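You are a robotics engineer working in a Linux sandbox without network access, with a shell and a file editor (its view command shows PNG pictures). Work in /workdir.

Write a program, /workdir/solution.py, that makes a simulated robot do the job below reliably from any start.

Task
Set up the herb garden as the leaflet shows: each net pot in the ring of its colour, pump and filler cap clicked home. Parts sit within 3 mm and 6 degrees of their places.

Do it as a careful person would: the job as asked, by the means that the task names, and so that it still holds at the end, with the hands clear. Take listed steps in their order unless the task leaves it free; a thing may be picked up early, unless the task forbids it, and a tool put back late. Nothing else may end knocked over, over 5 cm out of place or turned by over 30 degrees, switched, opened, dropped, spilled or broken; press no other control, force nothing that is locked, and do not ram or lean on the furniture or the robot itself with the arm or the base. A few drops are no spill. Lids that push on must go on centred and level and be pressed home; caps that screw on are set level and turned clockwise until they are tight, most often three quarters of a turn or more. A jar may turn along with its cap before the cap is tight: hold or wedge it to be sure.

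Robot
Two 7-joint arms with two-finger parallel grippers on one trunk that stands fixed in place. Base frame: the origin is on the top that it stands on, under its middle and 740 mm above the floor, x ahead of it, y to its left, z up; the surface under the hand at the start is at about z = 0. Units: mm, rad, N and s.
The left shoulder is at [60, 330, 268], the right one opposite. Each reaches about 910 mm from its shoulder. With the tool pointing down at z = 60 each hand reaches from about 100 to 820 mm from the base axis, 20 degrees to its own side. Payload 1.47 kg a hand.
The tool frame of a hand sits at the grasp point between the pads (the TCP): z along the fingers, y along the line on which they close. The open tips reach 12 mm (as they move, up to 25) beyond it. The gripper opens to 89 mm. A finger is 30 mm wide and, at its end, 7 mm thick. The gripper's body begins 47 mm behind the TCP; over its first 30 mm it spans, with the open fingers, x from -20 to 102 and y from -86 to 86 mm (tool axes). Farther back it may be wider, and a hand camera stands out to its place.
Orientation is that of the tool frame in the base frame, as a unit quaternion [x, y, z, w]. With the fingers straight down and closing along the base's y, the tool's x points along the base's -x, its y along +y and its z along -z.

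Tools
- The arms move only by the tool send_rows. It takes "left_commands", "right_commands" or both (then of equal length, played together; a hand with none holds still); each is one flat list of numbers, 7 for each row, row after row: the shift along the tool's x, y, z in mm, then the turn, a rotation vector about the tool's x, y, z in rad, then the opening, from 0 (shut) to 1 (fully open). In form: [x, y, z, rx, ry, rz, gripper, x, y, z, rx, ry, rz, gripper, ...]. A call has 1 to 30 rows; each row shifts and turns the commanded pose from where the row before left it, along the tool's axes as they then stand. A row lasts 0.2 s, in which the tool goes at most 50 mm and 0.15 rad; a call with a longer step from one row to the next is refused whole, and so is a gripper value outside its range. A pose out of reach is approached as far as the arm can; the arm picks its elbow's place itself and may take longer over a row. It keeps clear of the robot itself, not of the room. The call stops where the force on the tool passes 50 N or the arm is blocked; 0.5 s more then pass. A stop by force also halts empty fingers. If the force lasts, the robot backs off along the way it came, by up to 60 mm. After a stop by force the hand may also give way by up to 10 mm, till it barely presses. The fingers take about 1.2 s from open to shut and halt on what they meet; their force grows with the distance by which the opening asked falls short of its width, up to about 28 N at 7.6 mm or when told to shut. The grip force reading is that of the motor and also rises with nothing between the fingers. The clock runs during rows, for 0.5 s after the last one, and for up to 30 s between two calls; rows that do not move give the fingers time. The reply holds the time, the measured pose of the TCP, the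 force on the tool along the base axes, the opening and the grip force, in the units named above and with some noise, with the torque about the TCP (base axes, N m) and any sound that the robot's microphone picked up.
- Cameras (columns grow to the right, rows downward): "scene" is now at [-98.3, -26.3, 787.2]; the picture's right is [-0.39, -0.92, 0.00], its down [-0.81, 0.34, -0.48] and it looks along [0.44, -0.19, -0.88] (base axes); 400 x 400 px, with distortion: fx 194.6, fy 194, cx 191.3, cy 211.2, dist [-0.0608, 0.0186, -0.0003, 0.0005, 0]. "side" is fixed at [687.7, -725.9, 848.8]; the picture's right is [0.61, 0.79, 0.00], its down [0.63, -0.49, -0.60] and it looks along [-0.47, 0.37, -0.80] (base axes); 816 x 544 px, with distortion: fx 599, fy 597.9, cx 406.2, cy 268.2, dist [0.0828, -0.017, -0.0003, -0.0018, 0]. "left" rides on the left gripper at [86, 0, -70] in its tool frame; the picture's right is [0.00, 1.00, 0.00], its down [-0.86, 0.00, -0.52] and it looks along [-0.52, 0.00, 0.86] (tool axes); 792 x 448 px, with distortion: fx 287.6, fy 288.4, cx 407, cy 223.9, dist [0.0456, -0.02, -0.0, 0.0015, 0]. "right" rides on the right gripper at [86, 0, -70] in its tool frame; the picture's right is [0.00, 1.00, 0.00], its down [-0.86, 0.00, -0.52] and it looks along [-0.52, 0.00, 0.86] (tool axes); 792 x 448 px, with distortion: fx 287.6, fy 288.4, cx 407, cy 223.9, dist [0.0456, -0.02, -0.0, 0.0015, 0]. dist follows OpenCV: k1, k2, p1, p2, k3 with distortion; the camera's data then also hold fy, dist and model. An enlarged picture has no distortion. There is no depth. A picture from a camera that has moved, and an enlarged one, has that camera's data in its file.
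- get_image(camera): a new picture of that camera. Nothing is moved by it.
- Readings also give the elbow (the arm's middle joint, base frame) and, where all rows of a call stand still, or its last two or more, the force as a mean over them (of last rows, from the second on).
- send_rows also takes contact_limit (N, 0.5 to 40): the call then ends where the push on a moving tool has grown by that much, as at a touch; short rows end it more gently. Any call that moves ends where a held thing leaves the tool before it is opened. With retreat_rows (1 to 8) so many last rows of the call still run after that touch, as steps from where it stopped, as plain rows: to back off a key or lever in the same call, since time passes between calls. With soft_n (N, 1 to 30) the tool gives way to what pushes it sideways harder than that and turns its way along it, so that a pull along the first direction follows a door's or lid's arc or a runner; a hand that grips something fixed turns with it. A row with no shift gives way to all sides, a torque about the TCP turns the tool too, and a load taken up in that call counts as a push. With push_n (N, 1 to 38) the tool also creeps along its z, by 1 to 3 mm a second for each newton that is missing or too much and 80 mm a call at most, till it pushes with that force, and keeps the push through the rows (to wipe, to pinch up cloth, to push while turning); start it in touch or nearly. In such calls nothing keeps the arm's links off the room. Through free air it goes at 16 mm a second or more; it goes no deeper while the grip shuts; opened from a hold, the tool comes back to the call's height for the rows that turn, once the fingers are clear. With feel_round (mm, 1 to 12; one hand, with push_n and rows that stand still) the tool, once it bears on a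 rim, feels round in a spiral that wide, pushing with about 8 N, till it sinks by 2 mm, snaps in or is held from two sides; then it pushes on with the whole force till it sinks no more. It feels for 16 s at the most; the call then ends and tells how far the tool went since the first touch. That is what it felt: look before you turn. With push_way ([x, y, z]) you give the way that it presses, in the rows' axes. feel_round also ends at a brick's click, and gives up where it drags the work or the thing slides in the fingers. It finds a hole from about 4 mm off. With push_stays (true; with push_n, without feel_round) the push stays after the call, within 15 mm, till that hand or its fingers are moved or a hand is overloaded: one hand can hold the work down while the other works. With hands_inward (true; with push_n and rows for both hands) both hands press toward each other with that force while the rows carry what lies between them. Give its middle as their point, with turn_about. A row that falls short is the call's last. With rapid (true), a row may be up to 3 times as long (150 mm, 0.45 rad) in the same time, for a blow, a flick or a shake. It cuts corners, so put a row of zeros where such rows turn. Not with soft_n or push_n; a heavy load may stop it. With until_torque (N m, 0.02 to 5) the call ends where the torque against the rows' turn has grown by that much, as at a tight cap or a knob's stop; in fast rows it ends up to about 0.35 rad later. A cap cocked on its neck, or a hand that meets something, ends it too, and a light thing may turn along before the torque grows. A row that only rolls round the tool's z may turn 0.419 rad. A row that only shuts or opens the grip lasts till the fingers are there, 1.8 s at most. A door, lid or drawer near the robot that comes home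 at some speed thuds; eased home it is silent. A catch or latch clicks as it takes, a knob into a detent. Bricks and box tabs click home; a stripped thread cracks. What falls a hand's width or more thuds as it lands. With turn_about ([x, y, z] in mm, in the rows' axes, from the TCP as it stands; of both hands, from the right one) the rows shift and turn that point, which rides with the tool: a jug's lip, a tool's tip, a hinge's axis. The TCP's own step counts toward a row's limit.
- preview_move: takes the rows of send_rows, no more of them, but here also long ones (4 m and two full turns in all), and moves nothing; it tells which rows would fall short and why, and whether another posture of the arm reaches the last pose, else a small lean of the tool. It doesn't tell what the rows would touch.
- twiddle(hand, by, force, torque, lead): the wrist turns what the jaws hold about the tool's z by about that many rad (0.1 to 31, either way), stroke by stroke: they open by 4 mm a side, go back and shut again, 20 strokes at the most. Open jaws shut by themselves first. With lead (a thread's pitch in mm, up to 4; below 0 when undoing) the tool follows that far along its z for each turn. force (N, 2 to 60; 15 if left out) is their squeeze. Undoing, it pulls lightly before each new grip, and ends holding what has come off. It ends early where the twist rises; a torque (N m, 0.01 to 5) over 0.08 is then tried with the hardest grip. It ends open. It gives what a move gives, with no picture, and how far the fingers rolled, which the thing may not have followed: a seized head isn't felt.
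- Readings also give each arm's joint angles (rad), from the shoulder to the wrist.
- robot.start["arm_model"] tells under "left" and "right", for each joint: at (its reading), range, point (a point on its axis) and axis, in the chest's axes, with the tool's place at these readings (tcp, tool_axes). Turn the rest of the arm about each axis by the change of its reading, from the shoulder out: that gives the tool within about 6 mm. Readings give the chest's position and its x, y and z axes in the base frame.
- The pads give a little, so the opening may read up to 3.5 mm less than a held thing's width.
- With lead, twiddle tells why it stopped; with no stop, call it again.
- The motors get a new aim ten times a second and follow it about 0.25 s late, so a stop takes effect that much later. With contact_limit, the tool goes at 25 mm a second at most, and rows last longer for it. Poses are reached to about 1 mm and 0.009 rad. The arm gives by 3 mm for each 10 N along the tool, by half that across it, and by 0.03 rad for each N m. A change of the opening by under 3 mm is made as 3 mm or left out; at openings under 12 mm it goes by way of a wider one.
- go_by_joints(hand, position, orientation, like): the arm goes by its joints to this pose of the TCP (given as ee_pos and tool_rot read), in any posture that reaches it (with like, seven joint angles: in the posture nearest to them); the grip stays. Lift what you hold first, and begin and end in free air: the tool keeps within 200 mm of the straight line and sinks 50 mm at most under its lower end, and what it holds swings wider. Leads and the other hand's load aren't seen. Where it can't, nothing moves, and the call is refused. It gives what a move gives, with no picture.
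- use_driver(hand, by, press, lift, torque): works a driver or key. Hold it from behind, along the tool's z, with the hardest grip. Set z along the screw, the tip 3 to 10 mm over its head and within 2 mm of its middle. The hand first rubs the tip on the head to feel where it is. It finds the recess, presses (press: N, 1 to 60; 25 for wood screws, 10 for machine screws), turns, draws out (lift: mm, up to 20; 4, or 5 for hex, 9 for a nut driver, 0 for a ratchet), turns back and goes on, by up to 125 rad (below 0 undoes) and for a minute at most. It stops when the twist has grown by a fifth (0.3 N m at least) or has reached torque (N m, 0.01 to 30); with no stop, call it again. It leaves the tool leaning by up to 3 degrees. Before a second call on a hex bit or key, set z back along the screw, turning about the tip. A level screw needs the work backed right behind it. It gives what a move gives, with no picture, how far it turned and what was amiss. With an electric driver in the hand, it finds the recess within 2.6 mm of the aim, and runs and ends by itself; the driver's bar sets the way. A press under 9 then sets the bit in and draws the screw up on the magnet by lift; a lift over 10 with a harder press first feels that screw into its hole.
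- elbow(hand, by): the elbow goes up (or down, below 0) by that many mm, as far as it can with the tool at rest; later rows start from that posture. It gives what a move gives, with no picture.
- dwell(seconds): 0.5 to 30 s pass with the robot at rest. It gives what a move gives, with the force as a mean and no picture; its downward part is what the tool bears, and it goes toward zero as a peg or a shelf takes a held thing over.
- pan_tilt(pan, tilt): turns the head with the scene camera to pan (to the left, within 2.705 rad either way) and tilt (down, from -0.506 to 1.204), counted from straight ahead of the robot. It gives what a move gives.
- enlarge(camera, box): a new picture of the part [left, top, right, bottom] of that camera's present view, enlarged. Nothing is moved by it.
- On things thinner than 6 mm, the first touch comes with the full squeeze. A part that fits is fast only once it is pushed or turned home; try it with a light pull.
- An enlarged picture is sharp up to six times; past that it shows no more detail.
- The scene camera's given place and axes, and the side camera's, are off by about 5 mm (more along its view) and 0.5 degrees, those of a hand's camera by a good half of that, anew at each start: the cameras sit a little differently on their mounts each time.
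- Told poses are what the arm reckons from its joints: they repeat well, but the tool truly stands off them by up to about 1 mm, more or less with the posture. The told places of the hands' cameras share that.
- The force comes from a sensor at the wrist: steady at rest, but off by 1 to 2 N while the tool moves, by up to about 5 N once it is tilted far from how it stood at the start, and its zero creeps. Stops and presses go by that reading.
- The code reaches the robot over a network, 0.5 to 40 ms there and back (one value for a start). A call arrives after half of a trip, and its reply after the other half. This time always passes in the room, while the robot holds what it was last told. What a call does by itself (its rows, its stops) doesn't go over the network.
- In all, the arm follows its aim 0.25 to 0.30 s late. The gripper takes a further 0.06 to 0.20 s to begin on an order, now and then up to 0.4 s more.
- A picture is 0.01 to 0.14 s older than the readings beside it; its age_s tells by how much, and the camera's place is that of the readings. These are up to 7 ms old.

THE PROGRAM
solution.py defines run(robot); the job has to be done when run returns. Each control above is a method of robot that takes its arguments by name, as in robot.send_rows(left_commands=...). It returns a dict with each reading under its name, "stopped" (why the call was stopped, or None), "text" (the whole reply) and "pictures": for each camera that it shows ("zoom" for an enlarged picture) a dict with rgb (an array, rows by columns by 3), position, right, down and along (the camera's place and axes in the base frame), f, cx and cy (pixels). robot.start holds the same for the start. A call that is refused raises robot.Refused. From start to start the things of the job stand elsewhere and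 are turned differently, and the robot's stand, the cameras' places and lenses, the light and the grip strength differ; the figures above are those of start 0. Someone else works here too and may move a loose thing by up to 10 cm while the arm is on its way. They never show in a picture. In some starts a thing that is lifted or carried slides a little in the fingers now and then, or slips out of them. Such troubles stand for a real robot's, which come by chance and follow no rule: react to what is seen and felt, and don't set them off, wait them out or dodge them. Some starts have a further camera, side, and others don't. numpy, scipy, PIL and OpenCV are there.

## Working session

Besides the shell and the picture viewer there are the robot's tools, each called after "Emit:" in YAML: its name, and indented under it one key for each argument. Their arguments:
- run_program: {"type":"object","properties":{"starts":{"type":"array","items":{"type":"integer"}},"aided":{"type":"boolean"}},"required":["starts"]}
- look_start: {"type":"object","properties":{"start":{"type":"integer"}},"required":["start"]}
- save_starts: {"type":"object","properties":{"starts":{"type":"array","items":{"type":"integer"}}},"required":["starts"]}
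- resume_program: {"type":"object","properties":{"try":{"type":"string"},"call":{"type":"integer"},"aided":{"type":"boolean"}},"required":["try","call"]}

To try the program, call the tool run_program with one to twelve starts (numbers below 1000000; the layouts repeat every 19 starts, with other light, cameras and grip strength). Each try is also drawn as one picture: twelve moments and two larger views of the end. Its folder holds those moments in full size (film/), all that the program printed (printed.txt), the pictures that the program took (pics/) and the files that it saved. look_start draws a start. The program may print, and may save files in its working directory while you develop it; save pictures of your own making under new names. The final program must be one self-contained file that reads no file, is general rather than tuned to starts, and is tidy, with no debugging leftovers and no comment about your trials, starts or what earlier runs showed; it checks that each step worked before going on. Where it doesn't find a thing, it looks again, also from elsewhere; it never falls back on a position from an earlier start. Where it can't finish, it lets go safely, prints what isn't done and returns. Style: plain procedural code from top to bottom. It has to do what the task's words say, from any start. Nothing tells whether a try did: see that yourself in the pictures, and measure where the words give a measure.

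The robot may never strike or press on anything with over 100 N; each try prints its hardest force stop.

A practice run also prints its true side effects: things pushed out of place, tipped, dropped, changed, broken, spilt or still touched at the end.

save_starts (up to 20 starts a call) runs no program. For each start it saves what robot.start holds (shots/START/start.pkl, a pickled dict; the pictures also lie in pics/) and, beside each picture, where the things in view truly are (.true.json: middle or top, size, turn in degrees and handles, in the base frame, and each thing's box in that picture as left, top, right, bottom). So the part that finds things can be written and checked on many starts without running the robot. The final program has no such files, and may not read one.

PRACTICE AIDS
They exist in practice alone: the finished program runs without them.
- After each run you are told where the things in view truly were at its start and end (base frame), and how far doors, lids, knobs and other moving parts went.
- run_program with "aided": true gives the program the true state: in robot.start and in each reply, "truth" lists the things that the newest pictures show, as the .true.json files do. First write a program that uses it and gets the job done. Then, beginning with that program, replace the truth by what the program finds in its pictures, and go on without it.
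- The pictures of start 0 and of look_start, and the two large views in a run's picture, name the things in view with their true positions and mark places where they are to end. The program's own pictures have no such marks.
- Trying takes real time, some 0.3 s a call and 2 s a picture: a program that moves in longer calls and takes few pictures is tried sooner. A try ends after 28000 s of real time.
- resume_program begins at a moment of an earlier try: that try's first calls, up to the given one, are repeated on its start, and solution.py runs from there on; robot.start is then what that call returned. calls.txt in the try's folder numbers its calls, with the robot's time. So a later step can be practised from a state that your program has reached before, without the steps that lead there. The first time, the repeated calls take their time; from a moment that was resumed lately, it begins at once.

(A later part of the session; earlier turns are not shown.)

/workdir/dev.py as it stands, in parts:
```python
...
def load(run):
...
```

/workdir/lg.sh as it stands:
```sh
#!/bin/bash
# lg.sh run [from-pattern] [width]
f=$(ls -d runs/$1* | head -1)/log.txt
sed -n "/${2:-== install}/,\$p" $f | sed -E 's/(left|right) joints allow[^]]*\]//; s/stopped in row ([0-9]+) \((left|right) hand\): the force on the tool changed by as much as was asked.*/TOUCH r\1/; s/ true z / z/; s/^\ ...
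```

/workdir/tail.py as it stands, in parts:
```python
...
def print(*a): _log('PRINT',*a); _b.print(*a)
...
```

```bash
cd /workdir && python - <<'E'
import pickle,numpy as np
for i in (0,1,5,8,10):
    s=pickle.load(open(f'shots/{i}/start.pkl','rb'))
    for h in ('left','right'):
        m=s['arm_model'][h]
        if i==0: print(h,m)
        print(i,h,s[h+'_ee_pos'],s[h+'_joint angles'])
E
grep -h "fall short\|out of reach" runs/02[23]_*/log.txt | sed -E 's/.*\(row [0-9]+: ([^;]*);.*/\1/' | sort | uniq -c | sort -rn | head; grep -h "joint 1" runs/023_start8/log.txt | head -2 | cut -c1-400; ./lg.sh 023_start6 'install purple' 250 | grep -v preview | sed -n 1,22p
```

```text
left {'at': [0.62204, -0.12409, 0.29548, 1.7764, 0.03595, 1.48423, -2.22913], 'range': [[-3.05433, 3.05433], [-2.02458, 2.05949], [-3.05433, 3.05433], [-0.05236, 3.15905], [-3.05433, 3.05433], [-1.65806, 3.10669], [-3.05433, 3.05433]], 'point': [[60.0, 330.0, 0.0], [60.0, 330.0, 0.0], [30.5, 351.1, 290.8], [62.1, 309.7, 297.0], [272.8, 32.8, 344.5], [272.8, 32.8, 344.5], [319.3, -27.3, 247.4]], 'axis': [[0.0, 0.0, -1.0], [0.5827, 0.8127, 0.0], [0.1006, -0.0721, -0.9923], [0.7922, 0.6091, 0.0361], [-0.6097, 0.7879, 0.0867], [0.7909, 0.612, 0.0002], [0.0, -0.0003, 1.0]], 'slides': [False, False, False, False, False, False, False], 'tcp': [319.3, -27.2, 97.6], 'tool_axes': [[-1.0, -0.0003, 0.0], [-0.0003, 1.0, 0.0003], [0.0, 0.0003, -1.0]]}
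0 left [319.2, -27.3, 365.7] [0.621, -0.124, 0.295, 1.777, 0.037, 1.484, -2.229]
right {'at': [-1.54636, -0.25918, -0.00192, 2.16892, -0.00192, 1.23116, 1.59244], 'range': [[-3.05433, 3.05433], [-2.02458, 2.05949], [-3.05433, 3.05433], [-0.05236, 3.15905], [-3.05433, 3.05433], [-1.65806, 3.10669], [-3.05433, 3.05433]], 'point': [[60.0, -330.0, 0.0], [60.0, -330.0, 0.0], [58.2, -254.9, 283.2], [59.3, -305.7, 296.7], [67.2, -654.3, 256.0], [67.2, -654.3, 256.0], [68.8, -730.4, 159.0]], 'axis': [[0.0, 0.0, 1.0], [0.9997, 0.0244, 0.0], [-0.0063, 0.2563, 0.9666], [0.9997, 0.0226, 0.0005], [0.0215, -0.9429, -0.3324], [0.9997, 0.0232, -0.0013], [-0.0013, -0.0009, -1.0]], 'slides': [False, False, False, False, False, False, False], 'tcp': [68.7, -730.5, 9.2], 'tool_axes': [[-1.0, -0.0015, 0.0013], [-0.0015, 1.0, -0.0009], [-0.0013, -0.0009, -1.0]]}
0 right [68.8, -730.7, 277.1] [-1.546, -0.26, -0.002, 2.169, -0.002, 1.23, 1.592]
1 left [389.0, 46.5, 312.7] [0.705, -0.152, 0.005, 1.962, 0.0, 1.333, -2.431]
1 right [422.8, -326.0, 274.1] [-1.028, -0.628, 0.827, 2.267, 0.459, 1.353, 2.731]
5 left [380.5, 92.7, 323.3] [0.846, -0.278, -0.18, 2.047, -0.051, 1.367, -2.457]
5 right [380.8, -261.8, 350.3] [1.297, -0.766, -0.707, 2.133, -0.466, 1.632, -2.428]
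8 left [389.8, -37.7, 329.9] [0.75, 0.051, 0.091, 1.689, -0.005, 1.401, -2.299]
8 right [68.0, -730.9, 315.8] [-1.531, -0.267, -0.019, 2.065, -0.005, 1.342, 1.597]
10 left [389.8, 40.3, 285.0] [0.567, -0.134, 0.145, 2.021, 0.019, 1.251, -2.436]
10 right [348.8, -304.2, 334.1] [1.236, -0.965, -0.67, 2.26, -0.541, 1.705, -2.41]
    528 the arm would meet the other arm
    167 the arm would meet the robot's body
     41 joint 1 at its end (1 is at the shoulder)
     15 joint 1, 2 at its end (1 is at the shoulder)
      2 the arm is stretched
      1 joint 2, 4 at its end (1 is at the shoulder)
      1 [415 431s] PRINT the left hand did not arrive (out of reach)
      1 [415 431s]   !! travel the left hand did not arrive (out of reach)
      1 [399 407s] PRINT the left hand did not arrive (out of reach)
      1 [399 407s]   !! travel the left hand did not arrive (out of reach)
[537 663s]    preview fall short: row 4, 5, 6, 7, 8, 9, 10, 11, 12, 13, 14, 15 (row 4: joint 1 at its end (1 is at the shoulder); short by 81.0 mm and 0
[554 678s]    preview fall short: row 4, 5, 6, 7, 8, 9, 10, 11, 12, 13, 14, 15 (row 4: joint 1 at its end (1 is at the shoulder); short by 80.0 mm and 0
375 == install purple pot
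380 plan purple pot [214.3, -272.3, 8.0] yaw 0.0 lean 0.0 -> left w 42 pitch 0.00 polar [621.73, -1.32, 67.07, -0.26, 0.0, 0.0] rest None 2.6s
383 rows {} pos [408.1, -118.3, 179.2] F [-0.3, 0.2, -0.1] w 58.0 | left hand out of reach, approached as far as the arm can: row 2 (row 2: joint 1 at its end (1 is at the shoulder); short by 25.0 mm and 0.035 rad) 
383 !! travel the left hand did not arrive (out of reach)
383 PRINT the left hand did not arrive (out of reach)
396 plan purple pot [214.3, -272.3, 8.0] yaw 89.5 lean 0.0 -> left w 42 pitch 0.30 polar [614.91, -1.32, 66.04, 0.01, 0.0, -0.3] rest [450.0, 410.0, 0.0] yaw 180.0 lean 0.0 8.2s
399 rows {} pos [309.9, -182.9, 156.4] F [-0.3, -0.4, -0.5] w 58.0 | left hand out of reach, approached as far as the arm can: row 3 (row 3: joint 1 at its end (1 is at the shoulder); short by 6.0 mm and 0.0 rad) 
399 !! travel the left hand did not arrive (out of reach)
399 PRINT the left hand did not arrive (out of reach)
412 plan purple pot [214.3, -272.3, 8.0] yaw 105.0 lean 0.0 -> left w 42 pitch 0.30 polar [615.13, -1.32, 66.04, -0.25, -0.08, -0.29] rest [450.0, 410.0, 0.0] yaw 180.0 lean 0.0 7.9s
415 rows {} pos [303.9, -189.3, 152.9] F [-0.4, -0.2, -0.5] w 58.0 | left hand out of reach, approached as far as the arm can: row 4 (row 4: joint 1 at its end (1 is at the shoulder); short by 29.0 mm and 0.035 rad) 
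415 !! travel the left hand did not arrive (out of reach)
415 PRINT the left hand did not arrive (out of reach)
428 plan purple pot [214.3, -272.3, 8.0] yaw 90.0 lean 0.0 -> right w 42 pitch -0.30 polar [171.58, 0.35, 66.04, -0.09, 0.03, 0.3] rest [150.0, -610.0, 0.0] yaw 120.0 lean 0.0 8.1s
431 v54 purple pot e0.90 m1.22 [214.9, -271.9, 8.6] yaw -165.0 lean 0.7 | err [0.7, 1.0, 0.6] z[8.0, 52.0] tilt 0
434 jaws 38.0 -> 40.0 16.0
438 v55 in hand e0.89 d [-0.1  1.  -0.4] [-13.  -4.   1.] | err [1.0, 0.4, 0.4] z[29.0, 74.0] tilt 1
440 lower off [ 0.12 -0.03  0.92] F [0.1, 0.0, 0.7] 
444 plan purple pot [150.1, -609.9, 0.0] yaw 120.3 lean 0.0 -> right w 42 pitch 0.00 polar [294.07, -1.26, 59.07, -0.09, 0.0, 0.0] rest None 0.8s
447 v56 purple pot e0.91 m1.67 [150.5, -608.5, 0.2] yaw 102.9 lean 0.7 | err [0.3, 0.8, 0.2] z[0.0, 44.0] tilt 0
450 jaws 38.0 -> 42.0 18.5
455 v57 in hand e0.86 d [ 1.   0.3 -0.6] [-4.  3.  1.] | err [0.3, 1.4, 0.1] z[86.0, 131.0] tilt 0
```

```bash
cd /workdir && for r in 1 9; do ./lg.sh 023_start$r 'install lamp' 260 | grep -v 'preview\|tank e\|post e' | sed -n 1,14p; done; ./lg.sh 023_start8 'install lamp' 260 | grep -B4 'met something' | cut -c1-260 | head -5; echo; ./lg.sh 023_start5 'install deck' 200 | grep -v 'preview' | sed -n 1,62p
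```

```text
592 == install lamp
594 plan lamp [431.6, 506.9, 44.7] yaw 106.5 lean 17.8 -> left w 24.6 pitch 0.45 polar [408.0, 0.37, 49.51, 1.49, 0.76, -0.06] rest None 0.3s
598 v101 lamp e0.52 m1.46 [432.7, 506.4, 43.8] yaw 106.6 lean 16.2 | err [-0.1, -0.6, -2.3] z[-14.0, 52.0] tilt 21
601 PRINT the fingers met something on the way to the lamp
603 plan lamp [432.7, 506.4, 43.8] yaw 106.6 lean 16.2 -> left w 24.6 pitch -0.45 polar [408.8, 0.37, 49.44, -1.65, 0.73, -0.06] rest None 0.2s
607 v102 lamp e0.72 m1.63 [433.0, 508.2, 47.0] yaw 106.5 lean 19.0 | err [-0.3, 1.5, -0.2] z[-14.0, 52.0] tilt 21
610 PRINT the fingers met something on the way to the lamp
612 plan lamp [433.0, 508.2, 47.0] yaw 106.5 lean 19.0 -> left w 24.6 pitch 0.00 polar [410.56, 0.39, 56.89, 1.46, 0.33, -0.04] rest None 0.3s
616 v103 lamp e0.72 m1.70 [433.8, 506.6, 49.3] yaw 106.3 lean 22.0 | err [-1.0, 0.3, 0.8] z[-14.0, 52.0] tilt 21
619 jaws 14.6 -> 24.8 26.6
624 v104 in hand e0.58 d [ 0.   0.4 -0.4] [0. 4. 0.] | err [-0.4, 0.4, 0.2] z[214.0, 253.0] tilt 1
628 lower off [ 1.29 -0.39  1.13] F [0.1, 0.2, 0.7] 
631 v105 lamp e0.68 m1.65 [375.4, 121.4, 204.8] yaw -0.0 lean 3.6 | err [0.0, 0.4, -0.1] z[163.0, 205.0] tilt 2
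631 v105 lamp e0.73 m1.70 [375.1, 121.4, 204.5] yaw -0.1 lean 3.7 | err [-0.2, 0.4, -0.6] z[163.0, 205.0] tilt 2
502 == install lamp
504 plan lamp [465.5, 202.6, 46.4] yaw 20.3 lean 0.0 -> right w 24.6 pitch 0.25 polar [650.08, 0.94, 56.95, -0.58, -0.14, -0.21] rest None 1.0s
507 v91 lamp e0.65 m1.62 [466.0, 202.6, 46.1] yaw 20.4 lean 0.3 | err [-1.5, -0.3, -1.1] z[8.0, 47.0] tilt 0
510 PRINT the fingers met something on the way to the lamp
515 plan lamp [466.0, 202.6, 46.1] yaw 20.4 lean 0.3 -> left w 24.6 pitch 0.00 polar [412.2, -0.33, 57.27, 0.69, 0.0, -0.0] rest None 1.0s
518 v92 lamp e0.79 m1.70 [466.2, 202.2, 47.3] yaw 20.5 lean 1.3 | err [-0.9, -0.8, -0.4] z[9.0, 47.0] tilt 0
521 jaws 14.6 -> 24.9 28.4
526 v93 in hand e0.60 d [ 1.5 -1.1  0.3] [-3. -9. -1.] | err [-2.8, -0.1, 0.0] z[212.0, 252.0] tilt 1
530 lower off [ 1.38 -0.21  0.03] F [0.2, 0.1, -0.3] 
533 v94 lamp e0.65 m1.54 [373.0, -181.9, 205.0] yaw -0.3 lean 3.5 | err [-1.4, -0.8, 0.1] z[163.0, 205.0] tilt 2
533 v94 lamp e0.71 m1.59 [372.7, -181.9, 205.2] yaw -0.3 lean 4.1 | err [-1.5, -0.7, -0.0] z[163.0, 205.0] tilt 2
533 seated lamp True [-0.7 -0.2 -0.2] lean 3.5
536 PRINT The herb garden is set up.
631 preview fall short: row 4, 5, 6, 7, 8, 9, 10, 11, 12, 13, 14, 15 (row 4: joint 1 at its end (1 is at the shoulder); short by 76.0 mm and 0
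633 preview fall short: row 4, 5, 6, 7, 8, 9, 10, 11, 12, 13, 14, 15 (row 4: joint 1 at its end (1 is at the shoulder); short by 77.0 mm and 0
635 plan lamp [528.5, 175.1, 40.1] yaw -33.8 lean 15.3 -> left w 24.6 pitch 0.25 polar [469.46, -0.31, 44.23, -0.28, -0.15, -0.49] rest None 1.0s
638 v106 lamp e0.68 m1.64 [529.5, 173.2, 39.2] yaw -34.0 lean 14.6 | err [1.1, -0.4, -1.1] z[-15.0, 43.0] tilt 14
641 PRINT the fingers met something on the way to the lamp

144 == install deck
147 plan deck [215.4, 453.9, 20.2] yaw 2.1 lean 0.0 -> left w 11.2 pitch -0.25 polar [169.78, 0.86, 58.94, 0.75, -0.17, 0.18] rest None 0.1s
150 v36 deck e0.87 m1.87 [215.7, 454.5, 20.7] yaw 2.0 lean 0.0 | err [-1.3, 0.5, -0.0] z[20.0, 43.0] tilt 0
153 jaws 1.2 -> 12.0 27.5
158 v37 in hand e0.84 d [0.2 0.3 0.2] [ 4.  2. -2.] | err [-0.8, 0.6, 0.1] z[126.0, 150.0] tilt 0
158 v37 tank e0.90 m1.90 [255.1, 168.1, -0.8] yaw -0.1 lean 0.0 
161 rows {'contact_limit': 4} pos [209.9, 174.0, 116.8] F [0.5, 0.4, -1.6] w 12.0 | left hand out of reach, approached as far as the arm can: row 1 (row 1: the arm would meet the robot's body; short b
162 v38 line_up [1.5  3.08 0.83]
164 rows {'contact_limit': 4} pos [212.2, 176.6, 115.8] F [0.1, 0.5, -1.4] w 12.0 | left hand out of reach, approached as far as the arm can: row 1 (row 1: the arm would meet the robot's body; short b
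164 lower off [ 0.33 -0.24 21.03] F [0.1, 0.5, -1.4] NOSTOP
165 rows {'push_n': 5} pos [212.3, 176.7, 114.1] F [0.3, 0.4, -1.4] w 12.0 | left hand out of reach, approached as far as the arm can: row 1 (row 1: the arm would meet the robot's body; short by 0.0 m
168 v39 in hand e0.81 d [ 0.7  1.2 -0.1] [-2.  5. -2.] | err [-1.0, -0.1, 0.8] z[124.0, 148.0] tilt 0
168 v39 tank e0.89 m1.89 [254.8, 167.8, -0.4] yaw -0.2 lean 0.0 
171 rows {'contact_limit': 4} pos [209.7, 173.9, 116.6] F [0.4, 0.8, -1.4] w 12.0 | left hand out of reach, approached as far as the arm can: row 1 (row 1: the arm would meet the robot's body; short b
172 v40 line_up [1.63 3.5  0.36]
174 rows {'contact_limit': 4} pos [211.9, 176.9, 115.5] F [0.3, 0.5, -1.5] w 12.0 | left hand out of reach, approached as far as the arm can: row 1 (row 1: the arm would meet the robot's body; short b
174 lower off [ 0.1  -0.06 20.79] F [0.3, 0.5, -1.5] NOSTOP
175 rows {'push_n': 5} pos [211.7, 177.1, 114.1] F [0.2, 0.6, -1.4] w 12.0 | left hand out of reach, approached as far as the arm can: row 1 (row 1: the arm would meet the robot's body; short by 0.0 m
178 v41 in hand e0.82 d [ 0.5  0.9 -0.1] [-2.  5. -1.] | err [-0.4, 0.6, 0.4] z[124.0, 148.0] tilt 0
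178 v41 tank e0.91 m1.91 [255.1, 168.6, -0.6] yaw -0.1 lean 0.0 
181 rows {'contact_limit': 4} pos [210.7, 174.3, 116.9] F [0.4, 0.4, -1.6] w 12.0 | left hand out of reach, approached as far as the arm can: row 1 (row 1: the arm would meet the robot's body; short b
182 v42 line_up [1.51 2.37 0.6 ]
184 rows {'contact_limit': 4} pos [212.6, 176.8, 115.6] F [0.3, 0.5, -1.8] w 12.0 | left hand out of reach, approached as far as the arm can: row 1 (row 1: the arm would meet the robot's body; short b
184 lower off [-0.17  0.13 20.8 ] F [0.3, 0.5, -1.8] NOSTOP
185 rows {'push_n': 5} pos [212.5, 176.8, 114.1] F [0.0, 0.9, -1.6] w 12.0 | left hand out of reach, approached as far as the arm can: row 1 (row 1: the arm would meet the robot's body; short by 0.0 m
188 v43 in hand e0.84 d [ 0.7  1.  -0.1] [-1.  5. -1.] | err [-0.7, 0.2, 0.4] z[125.0, 149.0] tilt 0
188 v43 tank e0.89 m1.89 [255.0, 168.5, -0.6] yaw -0.2 lean 0.0 
191 rows {'contact_limit': 4} pos [210.3, 174.5, 116.7] F [0.5, 0.7, -1.8] w 12.0 | left hand out of reach, approached as far as the arm can: row 1 (row 1: the arm would meet the robot's body; short b
192 v44 line_up [1.61 2.61 0.46]
194 rows {'contact_limit': 4} pos [211.2, 176.4, 116.5] F [0.3, 0.3, -1.5] w 12.0 | left hand out of reach, approached as far as the arm can: row 1 (row 1: the arm would meet the robot's body; short b
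194 lower off [ 0.11 -0.28 21.8 ] F [0.3, 0.3, -1.5] NOSTOP
195 rows {'push_n': 5} pos [211.1, 176.4, 116.0] F [0.2, 0.6, -1.7] w 12.0 | left hand out of reach, approached as far as the arm can: row 1 (row 1: the arm would meet the robot's body; short by 0.0 m
198 v45 in hand e0.79 d [ 0.5  1.1 -0.1] [-1.  6. -2.] | err [-0.9, 0.6, 0.9] z[124.0, 149.0] tilt 1
198 v45 tank e0.91 m1.91 [255.1, 168.2, -0.6] yaw -0.1 lean 0.0 
201 rows {'contact_limit': 4} pos [210.4, 173.7, 116.5] F [0.4, 0.7, -1.3] w 12.0 | left hand out of reach, approached as far as the arm can: row 1 (row 1: the arm would meet the robot's body; short b
202 v46 line_up [1.7  2.65 0.55]
204 rows {'contact_limit': 4} pos [211.8, 177.5, 114.0] F [-0.2, 0.9, -1.5] w 12.0 | left hand out of reach, approached as far as the arm can: row 1 (row 1: the arm would meet the robot's body; short 
204 lower off [-0.32  0.21 19.31] F [-0.2, 0.9, -1.5] NOSTOP
205 rows {'push_n': 5} pos [211.8, 177.6, 113.4] F [0.4, 0.7, -1.6] w 12.0 | left hand out of reach, approached as far as the arm can: row 1 (row 1: the arm would meet the robot's body; short by 0.0 m
208 v47 in hand e0.84 d [0.3 1.3 0.1] [-0.  5. -1.] | err [-0.8, 0.1, 0.8] z[125.0, 149.0] tilt 1
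208 v47 tank e0.89 m1.89 [255.3, 168.6, -0.4] yaw -0.2 lean 0.0 
211 rows {'contact_limit': 4} pos [210.3, 174.7, 118.1] F [0.6, 0.9, -1.7] w 12.0 | left hand out of reach, approached as far as the arm can: row 1 (row 1: the arm would meet the robot's body; short b
212 v48 line_up [1.37 2.27 0.52]
214 rows {'contact_limit': 4} pos [211.6, 175.5, 114.0] F [0.5, 0.9, -1.5] w 12.0 | left hand out of reach, approached as far as the arm can: row 1 (row 1: the arm would meet the robot's body; short b
214 lower off [-0.34 -0.2  19.04] F [0.5, 0.9, -1.5] NOSTOP
215 rows {'push_n': 5} pos [212.2, 175.8, 112.4] F [0.1, 0.4, -1.8] w 12.0 | left hand out of reach, approached as far as the arm can: row 1 (row 1: the arm would meet the robot's body; short by 0.0 m
218 v49 in hand e0.84 d [ 0.7  1.1 -0.2] [-1.  6. -1.] | err [-0.8, 0.4, 0.9] z[125.0, 148.0] tilt 0
218 v49 tank e0.92 m1.92 [254.8, 168.3, -0.7] yaw -0.2 lean 0.0 
221 rows {'contact_limit': 4} pos [210.0, 174.2, 116.1] F [0.3, 0.8, -1.4] w 12.0 | left hand out of reach, approached as far as the arm can: row 1 (row 1: the arm would meet the robot's body; short b
222 v50 line_up [2.02 2.38 0.51]
224 rows {'contact_limit': 4} pos [210.6, 175.4, 116.4] F [0.0, 0.7, -1.8] w 12.0 | left hand out of reach, approached as far as the arm can: row 1 (row 1: the arm would meet the robot's body; short b
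224 lower off [-1.37 -1.21 21.88] F [0.0, 0.7, -1.8] NOSTOP
225 rows {'push_n': 5} pos [211.4, 175.2, 116.5] F [0.2, 0.7, -1.2] w 12.0 | left hand out of reach, approached as far as the arm can: row 1 (row 1: the arm would meet the robot's body; short by 0.0 m
228 v51 in hand e0.81 d [ 0.3  1.2 -0. ] [-3.  2.  1.] | err [-1.3, 0.3, 0.5] z[123.0, 148.0] tilt 0
228 v51 tank e0.90 m1.90 [255.2, 167.9, -0.3] yaw -0.2 lean 0.0 
231 rows {'contact_limit': 4} pos [209.9, 173.8, 116.6] F [0.1, 0.6, -1.6] w 12.0 | left hand out of reach, approached as far as the arm can: row 1 (row 1: the arm would meet the robot's body; short b
232 v52 line_up [1.5  3.28 0.19]
234 rows {'contact_limit': 4} pos [212.1, 177.0, 116.7] F [0.4, 0.7, -1.7] w 12.0 | left hand out of reach, approached as far as the arm can: row 1 (row 1: the arm would meet the robot's body; short b
234 lower off [ 0.19 -0.   22.06] F [0.4, 0.7, -1.7] NOSTOP
235 rows {'push_n': 5} pos [211.8, 177.0, 115.2] F [0.1, 0.6, -1.7] w 12.0 | left hand out of reach, approached as far as the arm can: row 1 (row 1: the arm would meet the robot's body; short by 0.0 m
237 PRINT the deck does not go in
240 v53 in hand e0.82 d [0.4 1.2 0.1] [-1.  2.  1.] | err [-0.2, 0.8, 0.6] z[50.0, 74.0] tilt 0
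```

```bash
cd /workdir && ./lg.sh 023_start11 'install dome 4?' 200 | sed -n 1,7p; ./lg.sh 023_start7 'install dome 2?' 200 | sed -n 1,7p;  ./lg.sh 023_start5 'install dome 3?' 200 | sed -n 1,6p; echo; ./lg.sh 023_start11 'install deck' 200 | sed -n 1,32p | grep -v preview; echo;  ./lg.sh 023_start1 'install pump' 200 | sed -n 1,40p | grep -v 'preview\|tank e'
```

```text
653 == install dome 4?
656 v105 tank e0.84 m1.84 [307.8, 121.2, -0.2] yaw -0.0 lean 0.0 
656 v105 deck e0.67 m1.67 [307.4, 120.5, 55.8] yaw -0.0 lean 0.0 | err [0.4, -0.5, -0.9] z[56.0, 79.0] tilt 0
656 v105 dome 4 e0.61 m1.61 [325.9, 38.8, 60.8] yaw -0.0 lean 0.4 | err [1.0, 0.9, -0.2] z[61.0, 97.0] tilt 0
656 v105 dome 4 e0.68 m1.68 [323.5, 42.1, 59.0] yaw 4.4 lean 6.0 | err [-0.4, 2.6, -2.1] z[61.0, 97.0] tilt 0
656 seated dome 4 False [-0.8  4.1 -1.9] lean 6.0
658 plan dome 4 [323.5, 42.1, 59.0] yaw 7.4 lean 6.0 -> left w 50 pitch 0.00 polar [394.01, -0.83, 94.86, -0.35, 0.01, 0.1] rest None 1.4s
605 == install dome 2?
608 v104 tank e0.86 m1.86 [306.8, -179.1, -0.6] yaw -0.1 lean 0.0 
608 v104 deck e0.71 m1.71 [307.1, -178.5, 55.5] yaw -0.2 lean 0.0 | err [0.1, 0.6, -1.2] z[56.0, 79.0] tilt 0
608 v104 dome 2 e0.58 m1.58 [324.8, -149.8, 60.3] yaw -0.2 lean 0.9 | err [-0.1, 0.5, -0.7] z[61.0, 97.0] tilt 0
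608 v104 dome 2 e0.68 m1.68 [321.1, -151.0, 59.7] yaw -5.6 lean 6.4 | err [-2.0, -0.2, -1.4] z[61.0, 97.0] tilt 0
608 seated dome 2 False [-2.2  0.3 -0.9] lean 6.4
610 plan dome 2 [321.1, -151.0, 59.7] yaw -7.3 lean 6.4 -> right w 50 pitch -0.25 polar [321.64, 0.62, 94.83, 1.37, -0.22, 0.16] rest None 2.6s
634 == install dome 3?
637 v115 tank e0.89 m1.89 [255.3, 169.7, -0.3] yaw -0.1 lean 0.0 
637 v115 deck e0.77 m1.77 [254.2, 169.7, 55.8] yaw -0.0 lean 0.0 | err [-0.8, -0.3, -0.9] z[56.0, 79.0] tilt 0
637 v115 dome 3 e0.57 m1.57 [270.5, 141.7, 60.5] yaw -0.0 lean 0.3 | err [-1.4, 0.7, -0.5] z[61.0, 97.0] tilt 0
637 v115 dome 3 e0.64 m1.64 [268.0, 143.6, 59.7] yaw -7.0 lean 4.8 | err [-2.8, 1.6, -1.3] z[61.0, 97.0] tilt 0
637 seated dome 3 True [-3.   0.9 -1.2] lean 4.8

212 == install deck
214 plan deck [240.6, 454.7, 20.3] yaw -9.9 lean 0.0 -> left w 11.2 pitch -0.25 polar [195.5, 0.79, 59.06, 0.61, -0.14, 0.2] rest None 0.1s
217 v44 deck e0.92 m1.92 [240.7, 454.8, 20.6] yaw -9.8 lean 0.1 | err [0.7, 0.8, -0.2] z[20.0, 43.0] tilt 0
220 jaws 1.2 -> 12.1 28.1
225 v45 in hand e0.84 d [-1.4  0.5  0.3] [ 1. -1. -1.] | err [0.9, 0.1, 0.3] z[125.0, 149.0] tilt 0
225 v45 tank e0.94 m1.94 [306.9, 119.7, -1.4] yaw 0.0 lean 0.0 
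229 v46 line_up [1.09 0.21 1.68]
231 lower off [ 0.82 -0.21  5.04] F [0.2, -0.2, -0.9] 
232 lower 8 1.5 off [-0.08  0.09  0.94] F [-0.6, -0.2, 0.9] 
235 v47 tank e0.70 m1.70 [307.8, 121.3, -0.2] yaw 0.0 lean 0.0 
235 v47 deck e0.50 m1.50 [310.9, 119.4, 57.1] yaw 0.1 lean 5.0 | err [2.0, -1.3, -3.7] z[56.0, 87.0] tilt 4
235 v47 deck e0.85 m1.85 [309.6, 121.7, 60.5] yaw 0.4 lean 4.4 | err [0.8, 0.7, -0.3] z[56.0, 87.0] tilt 4
235 seated deck False [1.  0.4 4.7] lean 4.4
237 plan deck [309.6, 121.7, 60.5] yaw 0.4 lean 4.4 -> left w 11.2 pitch 0.25 polar [286.67, -0.79, 95.82, -0.79, -0.12, -0.23] rest None 0.6s
240 v48 deck e0.89 m1.89 [309.7, 121.5, 60.7] yaw 0.5 lean 4.3 | err [0.9, 0.5, -0.1] z[56.0, 87.0] tilt 4
243 jaws 1.2 -> 12.1 27.7
248 v49 in hand e0.89 d [-0.   1.2  0.5] [-4. -0. -2.] | err [0.9, 1.3, -0.2] z[127.0, 150.0] tilt 0
248 v49 tank e0.84 m1.84 [307.7, 121.4, -0.3] yaw 0.0 lean 0.0 
252 v50 line_up [-1.42  0.01 -0.16]
254 lower off [ 0.54 -0.4   0.56] F [0.3, -0.2, -0.6] 
257 v51 tank e0.90 m1.90 [307.7, 121.6, -0.5] yaw -0.0 lean 0.0 
257 v51 deck e0.91 m1.91 [308.3, 121.8, 55.9] yaw -0.1 lean 0.1 | err [1.3, 0.8, -0.8] z[56.0, 79.0] tilt 0
257 v51 deck e0.91 m1.91 [308.2, 121.8, 56.1] yaw -0.1 lean 0.0 | err [1.2, 0.8, -0.6] z[56.0, 79.0] tilt 0
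257 seated deck True [0.6 0.2 0.4] lean 0.1
257 == install green pot

116 == install pump
121 plan pump [440.0, -58.0, 24.3] yaw 119.1 lean 90.6 -> right w 32 pitch 1.10 polar [464.58, 0.56, 45.33, -1.64, 0.48, -0.03] rest [540.0, -220.0, 0.0] yaw -60.0 lean 0.0 2.1s
125 v32 pump e0.84 m1.83 [440.2, -57.0, 24.5] yaw -62.2 lean 90.2 
130 PRINT the fingers did not close on the pump
140 plan pump [440.2, -57.0, 24.5] yaw -62.2 lean 90.2 -> left w 32 pitch 1.10 polar [569.44, -0.81, 45.75, -0.26, 0.12, 0.46] rest [510.0, 590.0, 0.0] yaw 120.0 lean 0.0 3.5s
145 v33 pump e0.08 m0.00 [440.7, -56.7, 24.4] yaw -60.3 lean 90.1 
145 PRINT the pump is not where it was
158 search pump [461.2, -119.4, 24.0] yaw -134.3 lean 89.6 3.9s
167 search pump [460.8, -119.3, 24.0] yaw 80.8 lean 90.1 3.3s
179 plan pump [460.8, -119.3, 24.0] yaw 80.8 lean 90.1 -> left w 32 pitch 1.70 polar [607.8, -0.85, 47.78, -0.87, -0.1, -0.08] rest [452.0, 0.1, 16.0] yaw -84.3 lean 90.0 5.8s
183 v40 pump e0.91 m1.90 [460.2, -119.9, 23.9] yaw 21.0 lean 90.0 
186 jaws 22.0 -> 31.2 24.1
191 v41 in hand e0.95 d [0.8 1.3 0.3] [ 3. -1. -5.] 
193 lower off [-0.1   0.31  0.16] F [-0.1, -0.1, 0.6] 
203 plan pump [451.8, 0.5, 16.0] yaw -34.3 lean 89.8 -> left w 32 pitch 1.10 polar [492.36, -0.66, 37.43, 2.33, -0.34, -0.32] rest [510.0, 590.0, 0.0] yaw 120.0 lean 0.0 3.2s
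206 v42 pump e0.86 m1.84 [452.7, 1.2, 16.2] yaw 96.0 lean 90.2 
209 jaws 22.0 -> 31.2 24.9
214 v43 in hand e0.87 d [0.  0.7 0.6] [-19.   6.  -9.] 
216 lower off [ 0.8  -0.41 -0.39] F [0.2, 0.0, 0.5] 
220 plan pump [510.8, 589.6, 0.0] yaw 120.0 lean 0.0 -> left w 32 pitch 0.00 polar [520.16, 0.52, 35.95, -0.12, 0.0, 0.0] rest None 0.7s
223 v44 pump e0.85 m1.85 [511.2, 590.4, 0.8] yaw -157.1 lean 0.1 
226 jaws 22.0 -> 31.5 22.9
232 v45 in hand e0.82 d [1.1 0.2 0.1] [ 5.  5. -0.] 
236 lower off [ 0.55 -0.74  1.72] F [0.2, -0.7, 1.4] 
237 rows {'contact_limit': 36} pos [277.0, 70.7, 36.2] F [-2.3, 1.6, 24.3] w 31.5 |  heard: snap
237 lower 36 1.5 off [ 2.55 -0.94 -8.48] F [-2.3, 1.6, 24.3] NOSTOP
241 v46 pump e0.71 m1.71 [274.4, 71.2, 9.2] yaw -0.1 lean 0.3 
241 v46 pump e0.72 m1.71 [274.4, 71.0, 9.2] yaw 179.6 lean 0.5 
241 seated pump True [-0.5  0.2  0.2] lean 0.3
241 == install float?
244 v47 float e0.82 m1.81 [273.8, 221.4, 8.8] yaw -0.0 lean 0.3 | err [-0.3, 1.3, 0.8] z[8.0, 78.0] tilt 0
244 v47 float e0.82 m1.81 [273.7, 221.5, 8.2] yaw -5.3 lean 0.4 | err [-0.5, 1.4, 0.2] z[8.0, 78.0] tilt 0
244 seated float True [-1.  0. -0.] lean 0.3
244 == install deck
246 plan deck [234.4, 465.1, 20.3] yaw -8.5 lean 0.0 -> left w 11.2 pitch -0.25 polar [197.77, 0.84, 59.14, 0.58, -0.14, 0.21] rest None 0.1s
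```

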